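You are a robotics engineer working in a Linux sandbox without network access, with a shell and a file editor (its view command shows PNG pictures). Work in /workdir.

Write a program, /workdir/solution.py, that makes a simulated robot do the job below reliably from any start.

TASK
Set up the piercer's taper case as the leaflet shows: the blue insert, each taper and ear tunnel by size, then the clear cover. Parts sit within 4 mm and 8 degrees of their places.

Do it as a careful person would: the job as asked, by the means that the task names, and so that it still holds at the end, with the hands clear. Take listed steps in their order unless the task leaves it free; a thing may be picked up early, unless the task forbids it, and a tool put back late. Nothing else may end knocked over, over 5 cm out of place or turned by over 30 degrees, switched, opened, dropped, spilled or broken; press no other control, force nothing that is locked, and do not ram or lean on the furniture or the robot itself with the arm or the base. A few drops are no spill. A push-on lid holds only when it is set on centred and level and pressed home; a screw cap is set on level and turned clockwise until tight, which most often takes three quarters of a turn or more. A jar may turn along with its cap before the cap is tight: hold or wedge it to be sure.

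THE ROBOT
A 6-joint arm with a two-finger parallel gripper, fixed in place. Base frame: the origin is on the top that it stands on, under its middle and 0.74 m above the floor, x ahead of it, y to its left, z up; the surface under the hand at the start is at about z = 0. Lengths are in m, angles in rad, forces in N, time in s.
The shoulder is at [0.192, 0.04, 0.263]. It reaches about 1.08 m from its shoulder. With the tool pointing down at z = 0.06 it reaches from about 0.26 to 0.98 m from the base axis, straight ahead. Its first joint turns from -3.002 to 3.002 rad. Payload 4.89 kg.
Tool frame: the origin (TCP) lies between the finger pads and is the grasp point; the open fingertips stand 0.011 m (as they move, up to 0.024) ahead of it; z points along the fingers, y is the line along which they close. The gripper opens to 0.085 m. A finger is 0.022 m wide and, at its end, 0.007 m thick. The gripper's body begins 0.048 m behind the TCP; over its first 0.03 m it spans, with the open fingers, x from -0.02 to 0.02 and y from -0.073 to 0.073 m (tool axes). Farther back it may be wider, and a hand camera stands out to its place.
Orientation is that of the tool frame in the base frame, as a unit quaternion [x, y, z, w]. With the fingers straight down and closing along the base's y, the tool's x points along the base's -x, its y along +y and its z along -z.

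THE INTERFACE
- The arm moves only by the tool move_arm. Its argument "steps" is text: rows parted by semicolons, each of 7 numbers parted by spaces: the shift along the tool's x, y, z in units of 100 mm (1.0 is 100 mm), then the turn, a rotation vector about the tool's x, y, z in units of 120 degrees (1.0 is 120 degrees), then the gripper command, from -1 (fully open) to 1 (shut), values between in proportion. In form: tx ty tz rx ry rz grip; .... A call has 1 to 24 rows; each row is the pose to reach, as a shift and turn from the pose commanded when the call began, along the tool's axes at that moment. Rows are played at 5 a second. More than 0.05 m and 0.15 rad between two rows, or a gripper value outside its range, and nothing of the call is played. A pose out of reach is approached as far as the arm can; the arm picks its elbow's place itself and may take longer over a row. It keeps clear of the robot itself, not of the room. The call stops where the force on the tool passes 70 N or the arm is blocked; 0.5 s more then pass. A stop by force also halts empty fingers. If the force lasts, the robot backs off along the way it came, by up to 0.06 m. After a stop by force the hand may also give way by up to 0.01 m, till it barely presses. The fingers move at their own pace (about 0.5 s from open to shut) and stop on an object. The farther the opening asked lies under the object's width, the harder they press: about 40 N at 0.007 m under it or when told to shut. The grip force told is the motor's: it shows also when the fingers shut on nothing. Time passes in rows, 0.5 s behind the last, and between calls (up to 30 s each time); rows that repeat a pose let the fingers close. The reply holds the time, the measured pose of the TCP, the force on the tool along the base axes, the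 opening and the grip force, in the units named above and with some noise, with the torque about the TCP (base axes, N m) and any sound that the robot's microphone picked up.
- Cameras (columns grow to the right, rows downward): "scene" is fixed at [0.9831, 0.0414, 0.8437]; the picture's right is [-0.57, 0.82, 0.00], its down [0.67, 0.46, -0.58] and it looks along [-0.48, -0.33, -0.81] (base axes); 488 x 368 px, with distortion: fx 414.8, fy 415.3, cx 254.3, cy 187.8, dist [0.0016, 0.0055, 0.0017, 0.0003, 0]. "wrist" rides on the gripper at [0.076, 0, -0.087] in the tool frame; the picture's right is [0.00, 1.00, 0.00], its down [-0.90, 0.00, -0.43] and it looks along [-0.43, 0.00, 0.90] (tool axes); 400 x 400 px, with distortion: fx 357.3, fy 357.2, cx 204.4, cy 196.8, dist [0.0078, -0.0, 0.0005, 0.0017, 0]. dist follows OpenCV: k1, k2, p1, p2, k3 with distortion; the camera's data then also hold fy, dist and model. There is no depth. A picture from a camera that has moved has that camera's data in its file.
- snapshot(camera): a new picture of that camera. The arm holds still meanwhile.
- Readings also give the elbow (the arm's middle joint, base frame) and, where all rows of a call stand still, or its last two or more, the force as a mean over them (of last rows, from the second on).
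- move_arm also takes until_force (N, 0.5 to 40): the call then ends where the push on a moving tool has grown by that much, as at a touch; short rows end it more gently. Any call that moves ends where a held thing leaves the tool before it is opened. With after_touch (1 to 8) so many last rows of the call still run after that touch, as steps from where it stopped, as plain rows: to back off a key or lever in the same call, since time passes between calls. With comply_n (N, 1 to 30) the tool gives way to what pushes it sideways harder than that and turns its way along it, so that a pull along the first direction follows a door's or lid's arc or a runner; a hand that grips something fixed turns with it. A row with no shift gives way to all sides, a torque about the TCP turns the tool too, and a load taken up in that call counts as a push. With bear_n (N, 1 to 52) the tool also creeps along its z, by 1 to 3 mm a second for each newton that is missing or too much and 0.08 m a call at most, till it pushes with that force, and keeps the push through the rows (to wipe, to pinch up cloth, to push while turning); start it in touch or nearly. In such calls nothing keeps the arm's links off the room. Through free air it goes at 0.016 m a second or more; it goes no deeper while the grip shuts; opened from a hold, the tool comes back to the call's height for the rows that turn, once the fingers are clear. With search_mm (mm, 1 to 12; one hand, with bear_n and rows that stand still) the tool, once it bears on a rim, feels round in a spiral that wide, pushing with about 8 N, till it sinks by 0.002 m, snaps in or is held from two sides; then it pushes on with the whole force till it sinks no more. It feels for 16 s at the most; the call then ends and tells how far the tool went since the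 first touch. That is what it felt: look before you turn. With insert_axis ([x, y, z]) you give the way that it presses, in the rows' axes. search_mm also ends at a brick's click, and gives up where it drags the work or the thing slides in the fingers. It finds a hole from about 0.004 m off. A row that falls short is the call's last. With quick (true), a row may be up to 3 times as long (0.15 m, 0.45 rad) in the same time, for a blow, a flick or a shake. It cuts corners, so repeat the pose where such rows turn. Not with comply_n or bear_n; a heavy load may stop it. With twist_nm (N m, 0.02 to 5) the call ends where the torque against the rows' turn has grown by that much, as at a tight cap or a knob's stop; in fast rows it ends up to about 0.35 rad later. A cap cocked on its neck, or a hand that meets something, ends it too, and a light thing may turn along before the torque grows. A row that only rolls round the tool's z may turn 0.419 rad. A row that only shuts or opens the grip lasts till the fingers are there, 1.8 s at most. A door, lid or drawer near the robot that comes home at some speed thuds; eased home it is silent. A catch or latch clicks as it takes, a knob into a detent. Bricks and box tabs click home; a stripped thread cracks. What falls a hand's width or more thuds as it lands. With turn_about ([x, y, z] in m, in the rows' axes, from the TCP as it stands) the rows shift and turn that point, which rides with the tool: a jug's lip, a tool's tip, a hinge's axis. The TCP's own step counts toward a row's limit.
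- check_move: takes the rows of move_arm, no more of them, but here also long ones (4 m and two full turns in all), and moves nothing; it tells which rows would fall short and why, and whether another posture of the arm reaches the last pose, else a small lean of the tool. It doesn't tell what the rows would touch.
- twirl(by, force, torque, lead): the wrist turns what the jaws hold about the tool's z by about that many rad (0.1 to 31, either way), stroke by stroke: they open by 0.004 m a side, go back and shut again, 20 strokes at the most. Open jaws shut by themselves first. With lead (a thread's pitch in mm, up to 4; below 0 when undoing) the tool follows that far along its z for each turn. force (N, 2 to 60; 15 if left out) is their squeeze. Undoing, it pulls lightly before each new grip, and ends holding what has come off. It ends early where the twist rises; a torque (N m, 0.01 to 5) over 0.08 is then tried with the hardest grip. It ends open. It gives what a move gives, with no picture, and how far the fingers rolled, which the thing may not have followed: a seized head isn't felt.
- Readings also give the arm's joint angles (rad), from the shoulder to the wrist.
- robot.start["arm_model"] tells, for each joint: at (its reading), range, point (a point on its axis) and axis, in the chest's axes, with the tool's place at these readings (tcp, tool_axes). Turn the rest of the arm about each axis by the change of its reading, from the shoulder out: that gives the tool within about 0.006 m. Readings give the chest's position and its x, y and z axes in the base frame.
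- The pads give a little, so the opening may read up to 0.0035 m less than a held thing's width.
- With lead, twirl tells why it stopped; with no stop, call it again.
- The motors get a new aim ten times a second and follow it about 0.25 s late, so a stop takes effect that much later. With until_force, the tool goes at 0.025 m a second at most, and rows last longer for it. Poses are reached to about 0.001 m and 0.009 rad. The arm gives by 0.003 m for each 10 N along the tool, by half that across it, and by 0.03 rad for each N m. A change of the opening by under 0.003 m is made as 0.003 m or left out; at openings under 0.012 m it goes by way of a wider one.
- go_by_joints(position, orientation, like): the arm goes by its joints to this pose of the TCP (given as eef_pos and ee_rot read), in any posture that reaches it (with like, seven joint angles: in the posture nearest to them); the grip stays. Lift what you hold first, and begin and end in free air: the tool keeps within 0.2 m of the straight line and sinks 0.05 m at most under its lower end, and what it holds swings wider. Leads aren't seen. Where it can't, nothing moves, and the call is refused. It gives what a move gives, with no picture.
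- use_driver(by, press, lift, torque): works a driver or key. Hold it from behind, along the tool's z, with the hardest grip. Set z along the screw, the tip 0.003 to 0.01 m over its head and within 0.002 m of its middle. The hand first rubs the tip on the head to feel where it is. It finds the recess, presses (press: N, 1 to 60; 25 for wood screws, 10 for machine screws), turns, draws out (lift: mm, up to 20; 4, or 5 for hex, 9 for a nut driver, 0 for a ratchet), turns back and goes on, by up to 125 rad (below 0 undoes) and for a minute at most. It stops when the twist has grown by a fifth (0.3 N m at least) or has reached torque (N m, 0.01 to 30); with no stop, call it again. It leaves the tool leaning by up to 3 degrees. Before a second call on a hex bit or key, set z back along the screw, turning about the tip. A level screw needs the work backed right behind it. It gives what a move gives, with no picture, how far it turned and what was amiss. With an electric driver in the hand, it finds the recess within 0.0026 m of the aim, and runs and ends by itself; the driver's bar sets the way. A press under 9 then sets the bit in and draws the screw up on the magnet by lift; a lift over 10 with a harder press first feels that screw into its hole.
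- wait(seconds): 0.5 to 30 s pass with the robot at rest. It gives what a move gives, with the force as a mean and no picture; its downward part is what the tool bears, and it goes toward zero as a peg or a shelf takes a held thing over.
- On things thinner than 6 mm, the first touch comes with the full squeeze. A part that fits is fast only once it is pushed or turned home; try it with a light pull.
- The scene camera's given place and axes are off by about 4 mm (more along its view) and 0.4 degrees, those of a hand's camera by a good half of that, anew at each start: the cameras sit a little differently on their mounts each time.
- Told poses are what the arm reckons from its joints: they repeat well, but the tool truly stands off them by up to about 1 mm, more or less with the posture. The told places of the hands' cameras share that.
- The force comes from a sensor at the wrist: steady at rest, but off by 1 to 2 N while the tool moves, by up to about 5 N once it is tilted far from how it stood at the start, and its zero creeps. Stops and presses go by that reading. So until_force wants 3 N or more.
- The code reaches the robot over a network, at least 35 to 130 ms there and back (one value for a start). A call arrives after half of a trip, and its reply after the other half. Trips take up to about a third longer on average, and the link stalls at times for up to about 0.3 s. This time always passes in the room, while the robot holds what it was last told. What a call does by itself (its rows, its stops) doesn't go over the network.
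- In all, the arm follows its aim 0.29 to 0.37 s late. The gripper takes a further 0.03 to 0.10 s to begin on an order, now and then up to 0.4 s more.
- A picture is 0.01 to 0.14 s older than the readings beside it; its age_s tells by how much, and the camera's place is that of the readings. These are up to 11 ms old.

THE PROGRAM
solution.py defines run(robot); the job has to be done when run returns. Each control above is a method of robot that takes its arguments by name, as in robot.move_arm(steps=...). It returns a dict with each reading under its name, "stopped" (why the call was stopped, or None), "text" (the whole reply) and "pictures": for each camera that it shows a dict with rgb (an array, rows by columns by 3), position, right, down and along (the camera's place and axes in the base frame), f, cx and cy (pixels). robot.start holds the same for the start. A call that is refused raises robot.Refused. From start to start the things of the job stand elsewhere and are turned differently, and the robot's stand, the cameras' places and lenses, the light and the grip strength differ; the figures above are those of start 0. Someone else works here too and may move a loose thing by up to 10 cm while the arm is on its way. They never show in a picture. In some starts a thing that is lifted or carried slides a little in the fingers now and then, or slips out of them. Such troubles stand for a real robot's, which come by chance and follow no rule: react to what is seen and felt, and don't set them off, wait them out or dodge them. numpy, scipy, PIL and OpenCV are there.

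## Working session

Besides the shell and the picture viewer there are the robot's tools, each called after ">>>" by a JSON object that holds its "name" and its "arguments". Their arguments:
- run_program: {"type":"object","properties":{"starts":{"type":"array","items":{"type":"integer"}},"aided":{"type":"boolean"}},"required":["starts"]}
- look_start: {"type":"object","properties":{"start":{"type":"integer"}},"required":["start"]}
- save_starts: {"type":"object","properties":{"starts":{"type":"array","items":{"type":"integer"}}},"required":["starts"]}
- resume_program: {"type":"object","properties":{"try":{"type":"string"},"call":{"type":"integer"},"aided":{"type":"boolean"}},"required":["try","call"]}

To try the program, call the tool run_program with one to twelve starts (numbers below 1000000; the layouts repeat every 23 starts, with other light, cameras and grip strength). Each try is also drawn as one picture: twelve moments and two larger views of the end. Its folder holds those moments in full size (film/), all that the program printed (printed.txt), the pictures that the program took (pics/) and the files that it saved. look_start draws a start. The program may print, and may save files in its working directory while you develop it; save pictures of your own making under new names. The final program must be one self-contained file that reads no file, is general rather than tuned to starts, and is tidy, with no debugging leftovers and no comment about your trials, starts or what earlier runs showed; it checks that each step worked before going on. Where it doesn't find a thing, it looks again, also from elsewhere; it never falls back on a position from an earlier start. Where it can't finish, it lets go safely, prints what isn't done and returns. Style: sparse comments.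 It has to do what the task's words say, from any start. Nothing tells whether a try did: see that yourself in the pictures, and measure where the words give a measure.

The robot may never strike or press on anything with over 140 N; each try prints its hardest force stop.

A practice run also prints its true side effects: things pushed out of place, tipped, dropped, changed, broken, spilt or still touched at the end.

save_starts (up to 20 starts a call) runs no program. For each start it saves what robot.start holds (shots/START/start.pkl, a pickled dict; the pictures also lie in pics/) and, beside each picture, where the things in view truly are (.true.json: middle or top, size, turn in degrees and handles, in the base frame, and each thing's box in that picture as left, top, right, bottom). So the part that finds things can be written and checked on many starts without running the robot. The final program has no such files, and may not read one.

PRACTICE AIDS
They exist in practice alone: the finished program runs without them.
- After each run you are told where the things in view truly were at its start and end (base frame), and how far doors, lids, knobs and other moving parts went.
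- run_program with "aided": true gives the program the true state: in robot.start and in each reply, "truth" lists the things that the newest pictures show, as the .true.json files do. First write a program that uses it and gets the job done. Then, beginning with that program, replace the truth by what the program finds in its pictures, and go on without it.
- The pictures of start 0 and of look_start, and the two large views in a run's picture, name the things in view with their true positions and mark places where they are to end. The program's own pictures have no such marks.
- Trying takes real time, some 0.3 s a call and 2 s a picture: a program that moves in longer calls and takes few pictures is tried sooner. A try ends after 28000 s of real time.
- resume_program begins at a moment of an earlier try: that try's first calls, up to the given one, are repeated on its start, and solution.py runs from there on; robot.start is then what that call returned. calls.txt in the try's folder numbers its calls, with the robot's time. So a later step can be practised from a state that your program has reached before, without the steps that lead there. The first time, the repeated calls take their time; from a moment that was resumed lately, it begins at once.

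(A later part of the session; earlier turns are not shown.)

```bash
cd /workdir && ls && wc -l src/*.py && cat src/a_head.py src/b_arm.py
```

```text
base0.py
body.py
build.sh
cache
cal0.npy
caseavg.npy
dev.py
ds.py
ed.py
geo0.py
geo1.py
geo2.py
m.png
m1.png
m2.png
mkresume.py
mont.py
pics
pk.py
rect.py
runs
shots
show.py
slides.py
solution.py
src
src_v0
src_v1
src_v2
start0
t1.py
t10.py
t11.py
t12.py
t13.py
t14.py
t15.py
t16.py
t17.py
t18.py
t19.py
t19b.py
t2.py
t20.py
t21.py
t22.py
t3.py
t4.py
t5.py
t6.py
t7.py
t8.py
t9.py
tab.py
v
   81 src/a_head.py
  140 src/b_arm.py
  124 src/c_view.py
  273 src/d_shape.py
    6 src/dev_log.py
  112 src/e_fit.py
   85 src/f_find.py
  183 src/g_plan.py
  489 src/h_job.py
   46 src/x_collect.py
   54 src/x_phys.py
   91 src/z_dev.py
 1684 total
"""Sets up the taper case: the insert, six tapers, six ear tunnels, then the cover."""
import copy
from collections import namedtuple
from itertools import islice

import cv2
import numpy as np
from scipy.spatial import KDTree
from scipy.spatial.transform import Rotation

MM = 1e-3
UP = np.array([0.0, 0.0, 1.0])


class Trouble(Exception):
    """A step did not work."""


class Lost(Trouble):
    """A thing is nowhere to be seen."""


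def rot(vector):
    return cv2.Rodrigues(np.asarray(vector, float))[0]


def rotvec(matrix):
    return Rotation.from_matrix(matrix).as_rotvec()


def spin(yaw):
    return rot([0.0, 0.0, yaw])


def unit(v):
    return v / (np.linalg.norm(v, axis=-1, keepdims=True) + 1e-12)


def wrap(angle):
    return (angle + np.pi) % (2 * np.pi) - np.pi


def heading(v):
    return np.arctan2(v[1], v[0])


def grid(*axes):
    return np.stack(np.meshgrid(*axes, indexing="ij"), -1).reshape(-1, len(axes))


class Frame(namedtuple("Frame", "p R")):
    def __call__(self, points):
        return np.asarray(points) @ self.R.T + self.p

    def __matmul__(self, other):
        return Frame(self(other.p), self.R @ other.R)

    def inv(self):
        return Frame(-self.R.T @ self.p, self.R.T)

    def moved(self, shift, turn=(0.0, 0.0, 0.0)):
        return Frame(self.p + shift, rot(turn) @ self.R)


class Pose(namedtuple("Pose", "p yaw lean")):
    """A tool pose with level jaws. The fingers point away from the camera's side along yaw,
    lean tips them that way, and yaw is not wrapped: it tells how far the wrist is wound."""

    @property
    def frame(self):
        return Frame(self.p, spin(self.yaw) @ rot([0.0, np.pi - self.lean, 0.0]))

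    def shifted(self, shift):
        return self._replace(p=self.p + shift)

    def raised(self, z):
        return self._replace(p=np.r_[self.p[:2], max(z, self.p[2])])

    def toward(self, other, share):
        return Pose(*(a + share * (b - a) for a, b in zip(self, other)))


# ---------------------------------------------------------------- the arm

FULL_OPENING = 0.085


def fingertip(opening):
    """How far the fingertips stand ahead of the TCP."""
    return np.sqrt(0.0572 ** 2 - (opening / 2 - 0.0058) ** 2) - 0.0332


def hand_boxes(opening):
    """The hand as boxes (low corner, high corner) in the tool frame; the pads come first."""
    y, tip = opening / 2 / MM, fingertip(opening) / MM
    knuckle = 59 + 14 * opening / FULL_OPENING
    finger = [(11, y, y + 7.5, tip - 38, tip), (8, y + 7, y + 15, tip - 38, tip - 13),
              (13, y + 3, y + 22, tip - 46, tip - 36), (20, y + 1, y + 31, tip - 60, tip - 44),
              (20, min(y, 12), (y + 31 + knuckle) / 2, -52, tip - 56), (20, 0, knuckle, -95, -48)]
    boxes = [((-x, min(s * a, s * b), top), (x, max(s * a, s * b), end))
             for x, a, b, top, end in finger for s in (1, -1)]
    boxes += [((-40, -42, -190), (40, 42, -78)), ((40, -24, -135), (105, 24, -76))]
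    return np.array(boxes) * MM


def between(path, stride, turn):
    poses = []
    for a, b in zip(path, path[1:]):
        n = max(np.linalg.norm(b.p - a.p) / stride, np.hypot(b.yaw - a.yaw, b.lean - a.lean) / turn)
        n = max(1, int(np.ceil(n)))
        poses += [a.toward(b, k / n) for k in range(1, n + 1)]
    return poses


class Kinematics:
    # The first three joints keep the arm off the robot's body within these ranges.
    CLEAR_RANGES = ((-1.8, 1.8), (-0.55, 1.9), (0.3, 2.73))

    def __init__(self, start):
        model = start["arm_model"]
        self.joints = [i for i, axis in enumerate(model["axis"]) if np.any(axis)]
        chest = Frame(np.array(start["chest position"]), np.array(start["chest axes"]).T)
        self.at = np.array(model["at"])[self.joints]
        self.axes = unit(np.array(model["axis"])[self.joints] @ chest.R.T)
        self.points = chest(np.array(model["point"])[self.joints])
        self.tool = chest @ Frame(np.array(model["tcp"]), np.array(model["tool_axes"]).T)
        self.limits = np.array(model["range"])[self.joints] + [0.04, -0.04]
        self.limits[:3] = self.CLEAR_RANGES
        self.seed = self.at + 0.0
        self.seed[1:5] = [0.5, 1.9, 2.4, np.pi / 2]

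    def forward(self, q):
        R, t = np.tile(np.eye(3), (len(q), 1, 1)), np.zeros((len(q), 3))
        points, axes = [], []
        for axis, point, angle in zip(self.axes, self.points, (q - self.at).T):
            points.append(R @ point + t)
            axes.append(R @ axis)
            R = R @ Rotation.from_rotvec(np.outer(angle, axis)).as_matrix()
            t = points[-1] - R @ point
        return R @ self.tool.p + t, R @ self.tool.R, np.stack(points, 1), np.stack(axes, 1)

    def solve(self, poses):
        """For each pose: whether it is in reach, and where the joints are there."""
        p = np.array([pose.p for pose in poses])
        R = np.array([pose.frame.R for pose in poses])
        wrist = p - 0.24 * R[:, :, 2]
        q = np.tile(self.seed, (len(p), 1))
        q[:, 0] = heading(wrist.T) - np.arcsin(0.13 / np.maximum(np.hypot(*wrist.T[:2]), 0.15))
        q[:, 5] = q[:, 0] - [pose.yaw for pose in poses]
        for _ in range(14):
            tcp, axes_now, points, axes = self.forward(q)
            error = np.c_[p - tcp, 0.3 * rotvec(R @ axes_now.transpose(0, 2, 1))]
            J = np.concatenate([np.cross(axes, tcp[:, None] - points), 0.3 * axes], 2)
            step = np.linalg.solve(J @ J.transpose(0, 2, 1) + 1e-4 * np.eye(6), J @ error[..., None])[..., 0]
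            q += step / np.maximum(1.0, np.abs(step).max(1, keepdims=True) / 0.5)
        ok = (np.linalg.norm(error, axis=1) < MM) & (np.abs(np.sin(q[:, 4])) > 0.3)
        return ok & np.all((q > self.limits[:, 0]) & (q < self.limits[:, 1]), 1), points


class Arm:
    def __init__(self, robot):
        self.robot = robot
        self.kinematics = Kinematics(robot.start)
        self.opening = robot.start["width"]
        self.read(robot.start)

    def read(self, reading):
        self.reading, self.width = reading, reading["width"]
        self.tool = Frame(np.array(reading["eef_pos"]), Rotation.from_quat(reading["ee_rot"]).as_matrix())

    @property
    def pose(self):
        p, R = self.tool
        joints = self.reading["joint angles"]
        wound = joints[0] - joints[-1]
        yaw = wound + wrap(heading(R[:, 1]) - np.pi / 2 - wound)
        return Pose(p, yaw, np.arctan2(R[:, 2] @ spin(yaw)[:, 0], -R[2, 2]))

    def steps(self, frames):
        grip = np.clip(1 - 2 * self.opening / FULL_OPENING, -1, 1)
        rows = [self.tool.inv() @ frame for frame in frames]
        return ";".join(" ".join(f"{v:.6f}" for v in np.r_[row.p * 10, rotvec(row.R) / np.radians(120), grip])
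                        for row in rows)

    def can_follow(self, path):
        rows = [pose.frame for pose in between([self.pose, *path], 1.0, 1.0)]
        return "fall short" not in self.robot.check_move(steps=self.steps(rows))["text"]

    def play(self, frames, **options):
        """Plays up to 24 rows; gives why they were not all reached, or None."""
        self.read(self.robot.move_arm(steps=self.steps(frames), **options))
        return self.reading["stopped"] or ("out of reach" if "out of reach" in self.reading["text"] else None)

    def move(self, *path):
        """Follows a path, at half the pace with the fingers shut on something."""
        rows = [pose.frame for pose in between([self.pose, *path], 0.044 if self.opening else 0.022, 0.135)]
        for i in range(0, len(rows), 23):
            batch = rows[i:i + 23]
            why = self.play(batch + batch[-1:])
            if why:
                raise Trouble(f"the move ended early ({why.split(';')[0]})")

    def feel(self, pose, force, stride=0.002):
        """Goes toward a pose and tells whether it touched something on the way."""
        stride = max(stride, np.linalg.norm(pose.p - self.tool.p) / 22)
        rows = [row.frame for row in between([self.pose, pose], stride, 0.135)]
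        return self.play(rows + rows[-1:], until_force=force) is not None

    def press(self, force):
        """Pushes straight down, eases off again and gives the height that the push reached."""
        down = list(-self.tool.R[2])
        for share in (0.4, 0.7, 1.0):
            self.play([self.tool] * 6, bear_n=share * force, insert_axis=down)
        height = self.tool.p[2]
        self.play([self.tool] * 5, bear_n=2, insert_axis=down)
        return height

    def set_opening(self, opening):
        self.opening = opening
        self.play([self.tool] * 3)
```

```bash
cd /workdir && cat src/g_plan.py
```

```text
# ---------------------------------------------------------------- planning

COMPASS = np.arange(24) * np.pi / 12
BOTH_WAYS = np.array([0, np.pi])
STAND = np.array([[-0.1, -0.22, 0], [0.137, 0.22, 0.05]])
TRUNK = np.array([[-0.03, -0.09, 0], [0.15, 0.09, 0.35]])
ROBOT_SKIN = np.r_[box_skin(*STAND, 0.01), box_skin(*TRUNK, 0.02)]
HAND_CAMERA = np.array([0.076, 0, -0.087])
PAD = 11 * MM
PADS = np.concatenate([corners(*box) for box in hand_boxes(0.02)[:2]])


def slack_yaw(p):
    """The yaw at which the wrist is not wound."""
    return heading(p) - np.arcsin(0.13 / max(np.hypot(*p[:2]), 0.15))


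def winding(pose):
    return wrap(pose.yaw - slack_yaw(pose.p))


def unwound(pose):
    return pose._replace(yaw=slack_yaw(pose.p) + winding(pose))


def putting(point, place, yaw, lean):
    """The pose that puts a point of the tool frame at a place."""
    return Pose(place - Pose(np.zeros(3), yaw, lean).frame(point), yaw, lean)


class Room:
    """What the arm has to keep clear of, with the hand opened so far and perhaps a load in it."""

    def __init__(self, kinematics, skins, ceiling, opening, load=None, held=None):
        self.kinematics, self.ceiling = kinematics, ceiling
        self.tree = KDTree(np.concatenate([ROBOT_SKIN, *skins]))
        boxes = hand_boxes(opening)
        self.solids = [(Frame(np.zeros(3), np.eye(3)), boxes)]
        self.corners = np.concatenate([corners(*box) for box in boxes])
        self.behind_pads = self.corners[16:]
        if load:
            self.solids.append((held, np.array([[load.hull.min(0), load.hull.max(0)]])))
            self.corners = np.r_[self.corners, held(load.hull)]

    def height(self, pose):
        return pose.frame(self.corners)[:, 2].min()

    def lifted(self, pose, level=None):
        return pose.raised(pose.p[2] - self.height(pose) + (level or self.ceiling))

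    def hand_gap(self, pose):
        frame = pose.frame
        near = self.tree.data[self.tree.query_ball_point(frame([0, 0, -0.03]), 0.21)]
        near = near[near[:, 2] > self.height(pose) - MM]
        gap = frame(self.behind_pads)[:, 2].min()
        for place, boxes in self.solids:
            local = (frame @ place).inv()(near)
            outside = np.maximum(boxes[:, :1] - local, local - boxes[:, 1:])
            gap = (np.linalg.norm(outside.clip(0), axis=2) + outside.max(2).clip(None, 0)).min(initial=gap)
        return gap

    def arm_gaps(self, poses):
        """For each pose: whether it is in reach, and the room left round the forearm and wrist."""
        ok, joints = self.kinematics.solve(poses)
        links = [joints[:, i] + share * (joints[:, i + 1] - joints[:, i])
                 for i, share in ((2, 0.5), (2, 0.75), (2, 1), (3, 1), (4, 0.5))]
        return ok, np.minimum(self.tree.query(links)[0], np.array(links)[..., 2]).min(0) - 0.06

    def choose(self, options, least, ample):
        """The best of (cost, pose) that can be come down to from above, or None; a gap under ample costs more."""
        options = sorted(((cost, unwound(pose)) for cost, pose in options), key=lambda option: option[0])
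        best, lowest = None, np.inf
        for i in range(0, len(options), 100):
            costs, poses = zip(*options[i:i + 100])
            if costs[0] >= lowest:
                break
            tops = [self.lifted(pose) for pose in poses]
            gaps = np.where(*self.arm_gaps([*poses, *tops]), -1).reshape(2, -1).min(0)
            for cost, pose, top, gap in zip(costs, poses, tops, gaps):
                for step in [pose, *between([pose, top], 0.012, 1)]:
                    gap = min(gap, self.hand_gap(step)) if gap >= least and cost < lowest else -1
                    total = cost + 3 * max(0, 1 - gap / ample)
                    if gap < least or total >= lowest:
                        break
                else:
                    best, lowest = pose, total
        return best

    def routes(self, start, goal):
        """Free ways from above one pose to above another. A load is kept low where there is room."""
        low = [(0.015, level) for level in (0.055, 0.105) if len(self.solids) > 1]
        for least, level in [*low, *grid([0.015, 0.003], self.ceiling + np.array([0, 0.06, 0.18]))]:
            a, b = self.lifted(start, level), self.lifted(goal, level)
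            middle = (a.p + b.p) / 2
            hub = np.r_[0.62 * unit(middle[:2] + [0.05, 0.1]), middle[2]]
            vias = [[], [b._replace(p=a.p)], [a._replace(p=b.p)], [a._replace(p=hub), b._replace(p=hub)]]
            for via in vias[:3 if level < self.ceiling else 4]:
                poses = between([a, *via, b], 0.012, 0.15)
                if all(self.height(pose) > 0.025 and self.hand_gap(pose) > least for pose in poses):
                    if self.arm_gaps(poses)[1].min() > least:
                        yield [a, *via, b]


def viewpoints(target, height, slant, yaw):
    """Poses from which the hand camera sees a target at that height, slant and yaw, or nearly so."""
    for turn, lean, higher in grid(wrap(COMPASS), [0, -0.17, 0.17, 0.35], [0, 0.05, 0.1]):
        eye = target + (height + higher) * (UP - np.tan(slant + lean) * spin(yaw + turn)[:, 0])
        yield abs(turn) + 4 * abs(lean) + 15 * higher, putting(HAND_CAMERA, eye, yaw + turn, lean)


def upright_lean(shape, held):
    """The tool's lean at which what it holds stands upright."""
    lean = np.arctan2(-held.R[0, 2], -held.R[2, 2])
    return (lean + 2.1) % np.pi - 2.1 if isinstance(shape, Tunnel) else lean


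def grips(shape, frame):
    """The ways to take a thing, the better first: the width between the jaws, and poses with their costs."""
    if not shape.round:
        yield shape.width, grasps(shape, frame, heading(frame.R[:, 0]) + BOTH_WAYS, [shape.middle], -2 * MM)
    elif tilt(frame) < 0.15:
        yield shape.width, grasps(shape, frame, COMPASS, [shape.middle], -2 * MM)
    else:
        yaws = heading(frame.R[:, 2]) + BOTH_WAYS
        stations = np.arange(8 * MM, shape.length - 0.015, 4 * MM) if isinstance(shape, Taper) else [shape.middle]
        yield shape.width, grasps(shape, frame, yaws, stations, 2 * MM if tilt(frame) > 1 else -2 * MM)
        if isinstance(shape, Tunnel):
            width = shape.length if tilt(frame) > 1 else shape.width
            yield width, grasps(shape, frame, yaws + np.pi / 2, stations, -2 * MM)


def grasps(shape, frame, yaws, stations, overlap):
    """Poses that grip a thing at stations along its axis, with the pads reaching past the axis by overlap."""
    floor = frame(shape.hull)[:, 2].min()
    below = shape.middle - shape.tips + (0.01 if tilt(frame) > 1 else 0)
    for station, yaw, lean, higher in grid(stations, yaws, np.radians(np.r_[-35:36:5]), np.r_[0:11:2] * MM):
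        point = frame(station * UP)
        height = max(floor + 1.5 * MM, point[2] - below) + higher + PAD * (abs(np.sin(lean)) + np.cos(lean))
        if (height - point[2]) * np.cos(lean) < PAD - overlap:
            pose = putting([0, 0, fingertip(shape.width) - PAD], np.r_[point[:2], height], yaw, lean)
            upright = upright_lean(shape, pose.frame.inv() @ frame)
            awkward = 2 * abs(lean) + abs(upright) + 6 * max(0, -1.05 - upright, upright - 0.6)
            yield awkward + 400 * higher + 100 * abs(station - shape.middle), pose


def gripped(shape, held):
    """A thing's frame in the tool frame once the jaws have centred and squared it."""
    middle = held(shape.middle * UP) * [1, 0, 1]
    if abs(held.R[1, 2]) > 0.7:
        return Frame(middle - shape.middle * held.R[:, 2], held.R)
    z = unit(held.R[:, 2] * [1, 0, 1])
    y = np.array([0, 1.0 if shape.round else np.sign(held.R[1, 1]), 0])
    held = Frame(middle - shape.middle * z, np.c_[np.cross(y, z), y, z])
    if abs(np.arctan2(-z[0], -z[2]) - upright_lean(shape, held)) > 1:
        return held @ Frame(shape.length * UP, rot([0, np.pi, 0]))
    return held


def setting(shape, held, goal, yaw):
    """The pose near a yaw that brings a held thing to its goal."""
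    lean = upright_lean(shape, held)
    if not shape.round:
        turn = heading(goal.R[:, 0]) - heading((Pose(0, yaw, lean).frame.R @ held.R)[:, 0])
        yaw += wrap(2 * turn) / 2 if isinstance(shape, Cover) else wrap(turn)
    return putting(held.p, goal.p, yaw, lean)


def set_downs(shape, held, spots):
    """Poses that put a held thing on the bare top: upright if that can be done, else lying."""
    middle = held(shape.middle * UP)
    load = np.r_[held(shape.hull), PADS] - middle
    leans = upright_lean(shape, held) + np.pi / 24 * np.r_[-24:25]
    for lean in leans[(leans > -1.4) & (leans < 0.8)]:
        hand = Pose(np.zeros(3), 0, lean).frame
        slant = tilt(hand @ held)
        cost = 6 * slant if slant < shape.steady else 8 + 6 * abs(slant - np.pi / 2) + abs(lean)
        height = -hand(load)[:, 2].min()
        for far, spot in spots:
            for yaw in COMPASS[::2]:
                pose = putting(middle, np.r_[spot, height], yaw, lean)
                yield cost + far + 0.1 * abs(winding(pose)), pose
```

```bash
cd /workdir && cat src/h_job.py
```

```text
# ---------------------------------------------------------------- the job

ATTEMPTS = 16
NUDGES = np.array([[0, 0], [0, 0], [1.2, 0], [-1.2, 0], [0, 0.8], [0, -0.8], [2.4, 0], [-2.4, 0]]) * MM


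class Thing:
    """A part belongs at home in the frame of its guide."""

    def __init__(self, name, shape, guide=None, home=None):
        self.name, self.shape, self.guide = name, shape, guide
        self.home = guide and Frame(np.array(home, float), np.eye(3))
        self.frame, self.placed, self.attempts = None, False, 0

    @property
    def goal(self):
        return self.guide.frame @ self.home

    @property
    def hull(self):
        return self.frame(self.shape.hull)

    @property
    def centre(self):
        return self.frame(self.shape.hull.mean(0))

    def covers(self, place, margin):
        return np.all(np.abs(self.frame.inv()(np.r_[place[:2], 0])[:2]) < self.shape.high[:2] + margin)

    def at_home(self, frame):
        own = self.goal.inv() @ frame
        if isinstance(self.shape, Cover) and own.R[0, 0] < 0:
            own = own @ standing([0, 0], 0, np.pi)
        if self.shape.round:
            return np.abs(own.p).max() < 3 * MM and tilt(own) < 0.13
        foot = self.shape.hull[:8:2]
        return np.abs(own(foot) - foot).max() < 3 * MM


class Job:
    def __init__(self, robot):
        self.robot, self.arm = robot, Arm(robot)
        self.optics = Optics(robot.start["pictures"]["wrist"], self.arm.tool)
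        self.leaflet = Thing("leaflet", Leaflet())
        self.board = Thing("board", Block((160, 104, 6), WARM, 1.8))
        self.rack = Thing("rack", Rack())
        self.case = Thing("case", Case())
        self.insert = Thing("insert", Insert(), self.case, [0, INSERT_ROW, FLOOR])
        self.cover = Thing("cover", Cover(), self.case, [0, 0, FLOOR])
        self.tapers = [Thing(f"{10 + 2 * i} mm taper", Taper(i), self.insert, [x, 0, 0]) for i, x in enumerate(COLUMNS)]
        self.tunnels = [Thing(f"{10 + 2 * i} mm ear tunnel", Tunnel(i), self.case, [x, PEG_ROW, FLOOR])
                        for i, x in enumerate(COLUMNS)]
        self.steps = [[self.insert], self.tapers, self.tunnels, [self.cover]]
        self.parts = sum(self.steps, [])
        self.things = [self.leaflet, self.board, self.rack, self.case, *self.parts]
        self.load = self.grip = self.held = self.spots = None
        self.chosen, self.shunned = [], []

    # ------------------------------------------------------------ getting about

    def known(self, but=None):
        return [thing for thing in self.things if thing.frame is not None and thing not in (but, self.load)]

    def room(self, opening, but=None, load=False):
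        skins, ceiling = [thing.frame(thing.shape.skin) for thing in self.known(but)], 0.29
        if self.leaflet.frame is not None:
            wall = grid(np.arange(0, 1.3, 0.03), [self.leaflet.hull[:, 1].min()], np.arange(0, 0.8, 0.03))
            skins, ceiling = [*skins, wall], 0.128
        return Room(self.arm.kinematics, skins, ceiling, opening, load and self.load and self.load.shape, self.held)

    def choose(self, room, options, least, ample):
        """Poses like those of failed attempts cost more, so that the next attempt differs."""
        def penalty(pose):
            return sum(np.linalg.norm(pose.p - bad.p) < 0.01 and abs(wrap(pose.yaw - bad.yaw)) < 0.4
                       for bad in self.shunned)

        pose = room.choose(((cost + penalty(pose), pose) for cost, pose in options), least, ample)
        self.chosen += [pose] if pose else []
        return pose

    def lift(self):
        top = self.room(self.arm.width, load=True).lifted(self.arm.pose)
        if top.p[2] > self.arm.tool.p[2] + 5 * MM:
            self.arm.move(top)

    def way_to(self, goal, opening=FULL_OPENING):
        """A way to above a pose, or None. An empty hand is lifted and takes the opening as it goes."""
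        widest = self.arm.width if self.load else max(opening, self.arm.width)
        if not self.load and opening != self.arm.opening:
            self.lift()
            self.arm.opening = opening
        ways = islice(self.room(widest, load=True).routes(self.arm.pose, goal), 12)
        return next((way for way in ways if self.arm.can_follow([*way, goal])), None)

    def travel(self, goal, *then, opening=FULL_OPENING):
        way = self.way_to(goal, opening)
        if way is None:
            raise Trouble("there is no free way")
        self.arm.move(*way, *then)

    # ------------------------------------------------------------ looking

    def look(self):
        return View(self.robot.snapshot(camera="wrist")["pictures"]["wrist"], self.arm.tool, self.arm.width, self.optics)

    def look_from(self, options):
        """A view from the best of the poses, as a list that is empty where none can be reached."""
        room = self.room(self.arm.width if self.load else FULL_OPENING, load=True)
        options = [(cost, pose) for cost, pose in options if pose.p[2] > room.lifted(pose).p[2] - 0.02]
        pose = self.choose(room, options, 0.015, 0.03)
        way = pose and self.way_to(pose)
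        if not way:
            return []
        self.arm.move(*way, pose)
        view = self.look()
        return [view.without([self.arm.tool(self.held(self.load.shape.hull))]) if self.load else view]

    def survey(self, yaw=-np.pi / 2):
        xs = np.linspace(0.2, 0.95, 6)
        places = [(x, -0.36, 0) for x in xs] + [(x, -0.12, 0) for x in xs[:0:-1]]
        return [view for place in places for view in self.look_from(viewpoints(place, 0.41, 0.3, yaw))]

    def inspect(self, thing, frame):
        """Close views of a place from two opposite sides and from above."""
        target, yaw = frame(thing.shape.hull.mean(0)), self.arm.pose.yaw
        if not thing.shape.round or self.case.covers(target, 0):
            axis = self.case.frame.R[:, 1] if thing.shape.round else frame.R[:, int(thing is not self.cover)]
            yaw += wrap(2 * (heading(axis) - yaw)) / 2
        turn = -np.pi / 2 * np.sign(wrap(yaw - slack_yaw(target)))
        return [view for k, slant in enumerate((0.55, 0.16, 0.55))
                for view in self.look_from(viewpoints(target, thing.shape.viewing_height, slant, yaw + k * turn))]

    def bare(self, views, thing, more=()):
        """The views without the things that would hide or mimic this one."""
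        others = [other for other in self.known(thing) if other.shape.round or other in more
                  or (other, thing, other.placed) == (self.insert, self.case, False)]
        return [view.without([other.hull for other in others]) for view in views]

    # ------------------------------------------------------------ finding

    def floors(self, thing, place):
        """The heights on which a thing may rest at a place."""
        if thing.shape.round:
            under = [self.board, self.rack, self.case, self.insert, self.cover]
        else:
            under = [self.case] if thing.guide else []
        under = [other for other in under if other.frame is not None and other.covers(place, 0.012)]
        floors = [FLOOR if other is self.case else other.frame(other.shape.high)[2] for other in under]
        return floors if any(other.covers(place, -0.015) for other in under) else [0.0, *floors]

    def settle(self, thing, frame, views, reach):
        """The best fit near a frame."""
        shape, place = thing.shape, frame(thing.shape.hull.mean(0))
        floors = self.floors(thing, place)
        if shape.round:
            return settle_round(shape, frame(shape.middle * UP), views, floors, reach, tilt(frame) > 1)
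        flips = (0, np.pi) if thing is self.insert and not thing.placed else (0,)
        seeds = [standing(place, floor, heading(frame.R[:, 0]) + flip) for floor in floors for flip in flips]
        fit = best_of(settle_block(shape, seed, views, reach, (-1.5, 0, 1.5)) for seed in seeds)
        if thing.guide and not thing.placed and len(views) > 1:
            free = refine(shape, fit.frame, facing(views, shape, fit.frame), [3] * 6, reaches=(4, 4, 3, 2, 1.5, 1.5))
            rise = (free.frame(shape.hull) - fit.frame(shape.hull))[:, 2].max()
            return free if rise > 3 * MM and free.quality > fit.quality else fit
        return fit

    def search(self, thing, views, wary=True):
        """Fits of a thing anywhere in the views, the likeliest first."""
        shape = thing.shape
        mimics = [self.leaflet] + [self.insert, self.case] * (wary and thing not in (self.case, self.insert))
        mimics += [self.board] * (thing is self.rack) + [self.rack] * (wary and thing is self.tunnels[-1])
        views = [view.without([corners(*STAND)]) for view in self.bare(views, thing, mimics)]
        if not shape.round:
            fits = [self.settle(thing, seed, views, 6 * MM) for seed in block_seeds(shape, views, 3)]
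            yield from sorted(fits, key=lambda fit: -fit.quality)
            return
        before_wall = (CHART_PLACES - self.leaflet.frame.p[:2]) @ self.leaflet.frame.R[:2, 1] < 0
        area = before_wall & (np.linalg.norm(CHART_PLACES, axis=2) < 1.12) & (CHART_PLACES[..., 0] > 0.05)
        fits = []
        for lying in (False, True):
            reach = (20 if lying and isinstance(shape, Taper) else 6) * MM
            fits += [settle_round(shape, place, views, self.floors(thing, place), reach, lying)
                     for place in round_seeds(shape, views, lying, area)]
            fits.sort(key=lambda fit: -fit.quality)
            while fits and fits[0].quality > shape.plain * (0.5 if lying else 1):
                best = fits[0]
                yield best
                fits = [fit for fit in fits if fit.frame and np.linalg.norm(fit.frame.p - best.frame.p) > 0.015]

    def guesses(self, thing, seen):
        """Where a thing may be: where it was, then close by, then anywhere."""
        if thing.frame is not None:
            centre = thing.centre * [1, 1, 0]
            yield thing.frame
            seen = seen + [view for yaw in (0, 2.1, 4.2) for view in
                           self.look_from(viewpoints(centre, 0.36, 0.35, slack_yaw(centre) - 2.1 + yaw))]
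        for wary, yaw in ((True, None), (True, -np.pi / 2), (False, 0.0)):
            seen = seen if yaw is None else self.survey(yaw)
            for fit in islice(self.search(thing, seen, wary), 4):
                if fit.quality > 0.5 * thing.shape.plain:
                    yield fit.frame

    def locate(self, thing, seen=()):
        best, plain = best_of([]), thing.shape.plain
        for guess in self.guesses(thing, list(seen)):
            fit = self.settle(thing, guess, self.bare(self.inspect(thing, guess), thing), 9 * MM)
            best = best_of([best, fit])
            if best.quality > plain:
                break
        if best.quality < 0.65 * plain:
            raise Lost(f"the {thing.name} was not found")
        self.update(thing, best.frame)

    def update(self, thing, frame):
        """Notes a thing's frame; the case and what is in it go together."""
        group = [other for other in self.known() if other.placed or other is self.case]
        if thing in (self.case, self.insert) and thing in group:
            change = frame @ thing.frame.inv()
            for other in group:
                other.frame = change @ other.frame
        thing.frame = frame

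    def take_stock(self):
        for yaw in (-np.pi / 2, 0.0, -np.pi / 4):
            views = self.survey(yaw)
            for thing in (self.leaflet, self.case):
                thing.frame = next(self.search(thing, views)).frame
            if self.calibrate():
                break
        else:
            raise Trouble("the case was not found")
        rounds = sorted(self.tapers + self.tunnels, key=lambda thing: (thing.shape.steel, thing in self.tapers))
        for thing in (self.leaflet, self.insert, self.board, self.rack, self.cover, *rounds):
            fit = next(self.search(thing, views), best_of([]))
            thing.frame = fit.frame if fit.quality > 0.5 * thing.shape.plain else None
        for thing in self.parts:
            if thing.frame is None or thing is self.tapers[-1]:
                self.locate(thing, views)
        if self.rack.frame is not None:
            self.rack.shape.add_cups(self.rack.frame.inv()([taper.frame.p for taper in self.tapers]))
        outline = cv2.convexHull(np.float32([thing.centre[:2] for thing in self.parts]))
        self.spots = np.array([spot for spot in grid(np.arange(0.3, 0.9, 0.02), np.arange(-0.4, 0.2, 0.02))
                               if cv2.pointPolygonTest(outline, spot, True) > -0.03])

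    def calibrate(self):
        place, views = self.case.frame.p, []
        for turn, z in ((-2.4, 0.15), (-0.8, 0.15), (0.8, 0.15), (2.4, 0.15), (2.4, 0.125)):
            views += self.look_from((abs(off), Pose(place + z * UP, slack_yaw(place) + turn + off, 0))
                                    for off in (0, -0.3, 0.3))
        mount = self.optics.mount
        fit = calibrate(self.case.shape, self.case.frame, views) if len(views) > 2 else best_of([])
        if fit.quality > 0.45:
            self.case.frame = fit.frame
            return True
        self.optics.mount, self.case.frame = mount, None
        return False

    # ------------------------------------------------------------ handling

    def track(self, thing, views, reach, spread):
        """Corrects a thing's frame; tells whether it is still about there."""
        views = self.bare(views, thing)
        turns = np.radians([0, -1.5, 1.5] if reach > 5 * MM else [0])
        rough = best_of(slide(thing.shape, thing.frame.moved(0, turn * UP), views, reach, MM) for turn in turns)
        fit = refine(thing.shape, rough.frame, views, spread, reaches=(3, 2, 1.5, 1.5))
        if fit.quality > thing.shape.faint:
            self.update(thing, fit.frame)
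        return fit.quality > thing.shape.faint

    def plan_grasp(self, part):
        """The thing's width between the jaws, their opening, and the pose."""
        shape = part.shape

        def wrist_cost(pose):
            if shape.round:
                return 0.05 * abs(unwound(pose).yaw - self.arm.pose.yaw)
            return 0.3 * abs(winding(setting(shape, pose.frame.inv() @ part.frame, part.goal, pose.yaw)))

        ways = [(width, [(cost + wrist_cost(pose), pose) for cost, pose in options])
                for width, options in grips(shape, part.frame)]
        for margin, least in np.array([[11, 0], [5, -0.5], [5, -3]]) * MM:
            for width, options in ways[part.attempts % len(ways) if self.shunned else 0:] + ways:
                grasp = self.choose(self.room(width + margin, but=part), options, least, 0.008)
                if grasp:
                    return width, width + margin, grasp
        raise Trouble(f"there is no room for the fingers at the {part.name}")

    def pick(self, part):
        shape, before = part.shape, part.frame
        width, opening, grasp = self.plan_grasp(part)
        above = grasp.shifted((part.hull[:, 2].max() - grasp.p[2] + 0.045) * UP)
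        self.travel(grasp, above, opening=opening)
        if not self.track(part, [self.look()], 3 * MM, LEVEL * (1.5, 1.5, 0, 0, 0, 0 if shape.round else 0.5)):
            raise Trouble(f"the {part.name} is no longer where it was")
        grasp = grasp.shifted(part.frame(shape.middle * UP) - before(shape.middle * UP))
        grasp = grasp._replace(yaw=grasp.yaw + (0 if shape.round else rotvec(part.frame.R @ before.R.T)[2]))
        self.arm.move(grasp._replace(p=np.r_[grasp.p[:2], above.p[2] - 0.015]))
        if self.arm.feel(grasp, 5, 0.004) and self.arm.tool.p[2] > grasp.p[2] + 2 * MM:
            raise Trouble(f"something is in the way at the {part.name}")
        self.arm.set_opening(0.0)
        self.load, self.grip = part, gripped(shape, self.arm.tool.inv() @ part.frame)
        self.held = self.grip
        if not 0.4 * width < self.arm.width < width + 2.5 * MM:
            self.release()
            raise Trouble(f"the {part.name} was not gripped")

    @property
    def gripping(self):
        return self.load is not None and self.arm.width > 4 * MM

    def release(self):
        """Opens the fingers and rises; a load that has slipped out is taken to be under them."""
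        part, frame = self.load, self.arm.tool @ self.held
        part.frame = frame if self.gripping else standing(frame.p, 0, heading(frame.R[:, 0]))
        self.load = None
        self.arm.set_opening(max(self.arm.width, 0.008) + 0.006)
        self.lift()

    def check_hold(self, view):
        """Corrects how the load sits in the fingers, in which it may have slid."""
        if not self.gripping:
            raise Trouble(f"the {self.load.name} slipped out")
        frame = self.arm.tool @ self.grip
        same, *others = (slide(self.load.shape, frame.moved(dz * MM * UP), [view]) for dz in np.r_[0, -10:6:0.5])
        slid = best_of(others)
        self.held = self.arm.tool.inv() @ (slid if slid.quality > max(same.quality + 0.1, 0.2) else same).frame

    def sight(self, part, reach, spread):
        """Looks at the load and its seat together; tells whether the seat is still about there."""
        view = self.look()
        self.check_hold(view)
        if part is not self.cover:
            view = view.without([self.arm.tool(self.held(part.shape.hull))])
        return self.track(part.guide, [view], reach, spread)

    def seat(self, yaw, height=0.0):
        return setting(self.load.shape, self.held, self.load.goal, yaw).shifted(height * UP)

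    def bring(self, part):
        """Carries a part to above its seat, and gives the yaw to set it in with."""
        shape = part.shape
        for _ in range(3):
            liked = heading(part.goal.R[:, 0]) + (np.pi / 2 if isinstance(shape, Tunnel) else np.pi)
            poses = [self.seat(liked + turn) for turn in np.arange(0, 2 * np.pi, np.pi / 36 if shape.round else np.pi)]
            options = [(abs(wrap(pose.yaw - liked) if shape.round else winding(pose)), pose) for pose in poses]
            pose = self.choose(self.room(shape.width + 0.006), options, -2 * MM, 0.008)
            if pose is None:
                raise Trouble(f"there is no room for the fingers at the place of the {part.name}")
            self.travel(pose)
            if self.sight(part, 8 * MM, 2 * LEVEL):
                return pose.yaw
            self.locate(self.case)
        raise Trouble("the case keeps moving")

    def tuck(self, seat):
        """Dips a block in by one corner, slides that corner home and levels the block."""
        shape, block = self.load.shape, seat.frame @ self.held
        corner = block(shape.high * [1, 1, 0])

        def tool(outward, height, across, along):
            turn = rot(block.R @ [-across / shape.size[1], along / shape.size[0], 0])
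            shift = block.R @ [outward, outward, shape.depth + height]
            return Frame(corner + shift + turn @ (seat.p - corner), turn @ seat.frame.R)

        stages = np.array([[0, 6, 0, 0], [-2, 5, 6.5, 12], [-2, -3.5, 6.5, 12], [1, -3.5, 6.5, 12],
                           [1, -3.5, 0, 12], [0.5, -3.5, 0, 0]]) * MM
        for first, last in zip(stages, stages[1:]):
            rows = [tool(*stage) for stage in np.linspace(first, last, 5)[[1, 2, 3, 4, 4]]]
            self.arm.play(rows, until_force=10)

    def lower(self, seat):
        """Sets the load in; tells whether it went home."""
        shape = self.load.shape
        self.arm.move(seat.shifted((shape.depth + 0.005) * UP))
        if not shape.round:
            self.tuck(seat)
        self.arm.feel(seat, 4)
        if self.arm.tool.p[2] - seat.p[2] > 0.6 * shape.depth:
            return False
        return shape.round or self.arm.press(shape.push) - seat.p[2] < 0.25 * shape.depth

    def place(self, part):
        yaw = self.bring(part)
        for nudge in NUDGES:
            self.arm.move(self.seat(yaw, part.shape.depth + 0.035))
            if not self.sight(part, 2 * MM, LEVEL * (1, 1, 0, 0, 0, 0.3)):
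                raise Trouble("the case is no longer where it was")
            if self.lower(self.seat(yaw).shifted(spin(yaw)[:, :2] @ nudge)):
                self.release()
                return
        raise Trouble(f"the {part.name} does not go in")

    def set_down(self):
        """Empties the hand; a load is put on a free spot."""
        if self.gripping:
            shape = self.load.shape
            room = self.room(shape.width + 0.012, load=True)
            gaps = room.tree.query(np.c_[self.spots, np.zeros(len(self.spots))])[0]
            costs = 20 * np.maximum(0, shape.hull[:, 0].max() + 0.07 - gaps)
            costs += np.linalg.norm(self.spots - self.arm.tool.p[:2], axis=1) + 3 * np.abs(np.hypot(*self.spots.T) - 0.6)
            spots = [(costs[i], self.spots[i]) for i in np.argsort(costs)[:40:3]]
            pose = self.choose(room, set_downs(shape, self.held, spots), 0.0, 0.02)
            if pose is None:
                raise Trouble(f"there is no room to put the {self.load.name} down")
            self.travel(pose, pose.shifted(0.02 * UP))
            self.arm.feel(pose.shifted(-2 * MM * UP), 4)
        if self.load:
            self.release()

    def seated(self, part, views):
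        """Tells whether the views show a part in its place."""
        self.track(part.guide, views, 3 * MM, 2 * LEVEL)
        views = facing(self.bare(views, part), part.shape, part.goal)
        if part.shape.round:
            fit = refine(part.shape, part.goal, views, (1, 1, 0.5, 3, 3, 3), reaches=(3, 2, 1.5))
        else:
            fit = self.settle(part, part.goal, views, 3 * MM)
        part.placed = fit.quality > part.shape.faint and part.at_home(fit.frame)
        if part.placed:
            part.frame = fit.frame
        if part.placed and part is self.insert:
            self.case.shape = LinedCase()
        return part.placed

    def confirm(self, part):
        return self.seated(part, self.inspect(part, part.goal))

    def install(self, part):
        """One attempt; a part that does not stand upright is only stood up by it."""
        if part.at_home(part.frame) and self.confirm(part):
            return
        self.locate(part)
        askew = tilt(part.frame) > 0.2
        self.pick(part)
        if askew:
            self.set_down()
            return
        self.place(part)
        if not self.confirm(part):
            raise Trouble(f"the {part.name} does not stay in its place")

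    def review(self):
        """Looks the filled case over; tells whether all parts are in their places."""
        self.locate(self.case)
        yaw = heading(self.case.frame.R[:, 1])
        views = [view for x in (-0.07, 0, 0.07)
                 for view in self.look_from(viewpoints(self.case.frame([x, 0, 0]), 0.24, 0.4, yaw))]
        return all([self.seated(part, views) or self.confirm(part) for part in self.parts[1:-1]])

    def work(self):
        self.take_stock()
        while not self.cover.placed:
            wanting = next(step for step in self.steps if not all(part.placed for part in step))
            part = min(wanting, key=lambda part: (part.placed, part.attempts // 4))
            if part.attempts >= ATTEMPTS:
                raise Trouble(f"the {part.name} could not be put in")
            part.attempts += 1
            self.chosen = []
            try:
                self.set_down()
                if part is not self.cover or self.review():
                    self.install(part)
                self.shunned = []
            except Trouble as trouble:
                print(f"Trying again, as {trouble}.")
                part.attempts += 4 * isinstance(trouble, Lost)
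                self.shunned += self.chosen

    def withdraw(self):
        """Leaves the hand empty and clear of everything."""
        try:
            self.set_down()
        except Trouble:
            if self.load:
                self.arm.feel(self.arm.pose.shifted(-self.arm.tool.p[2] * UP), 4)
                self.release()
        self.arm.move(self.arm.pose.raised(0.2))


def run(robot):
    job = Job(robot)
    try:
        try:
            job.work()
        finally:
            job.withdraw()
    except Trouble as trouble:
        print(f"Stopped, as {trouble}.")
    wanting = [part.name for part in job.parts if not part.placed]
    print("Not in place: " + ", ".join(wanting) if wanting else "The case is set up.")
```

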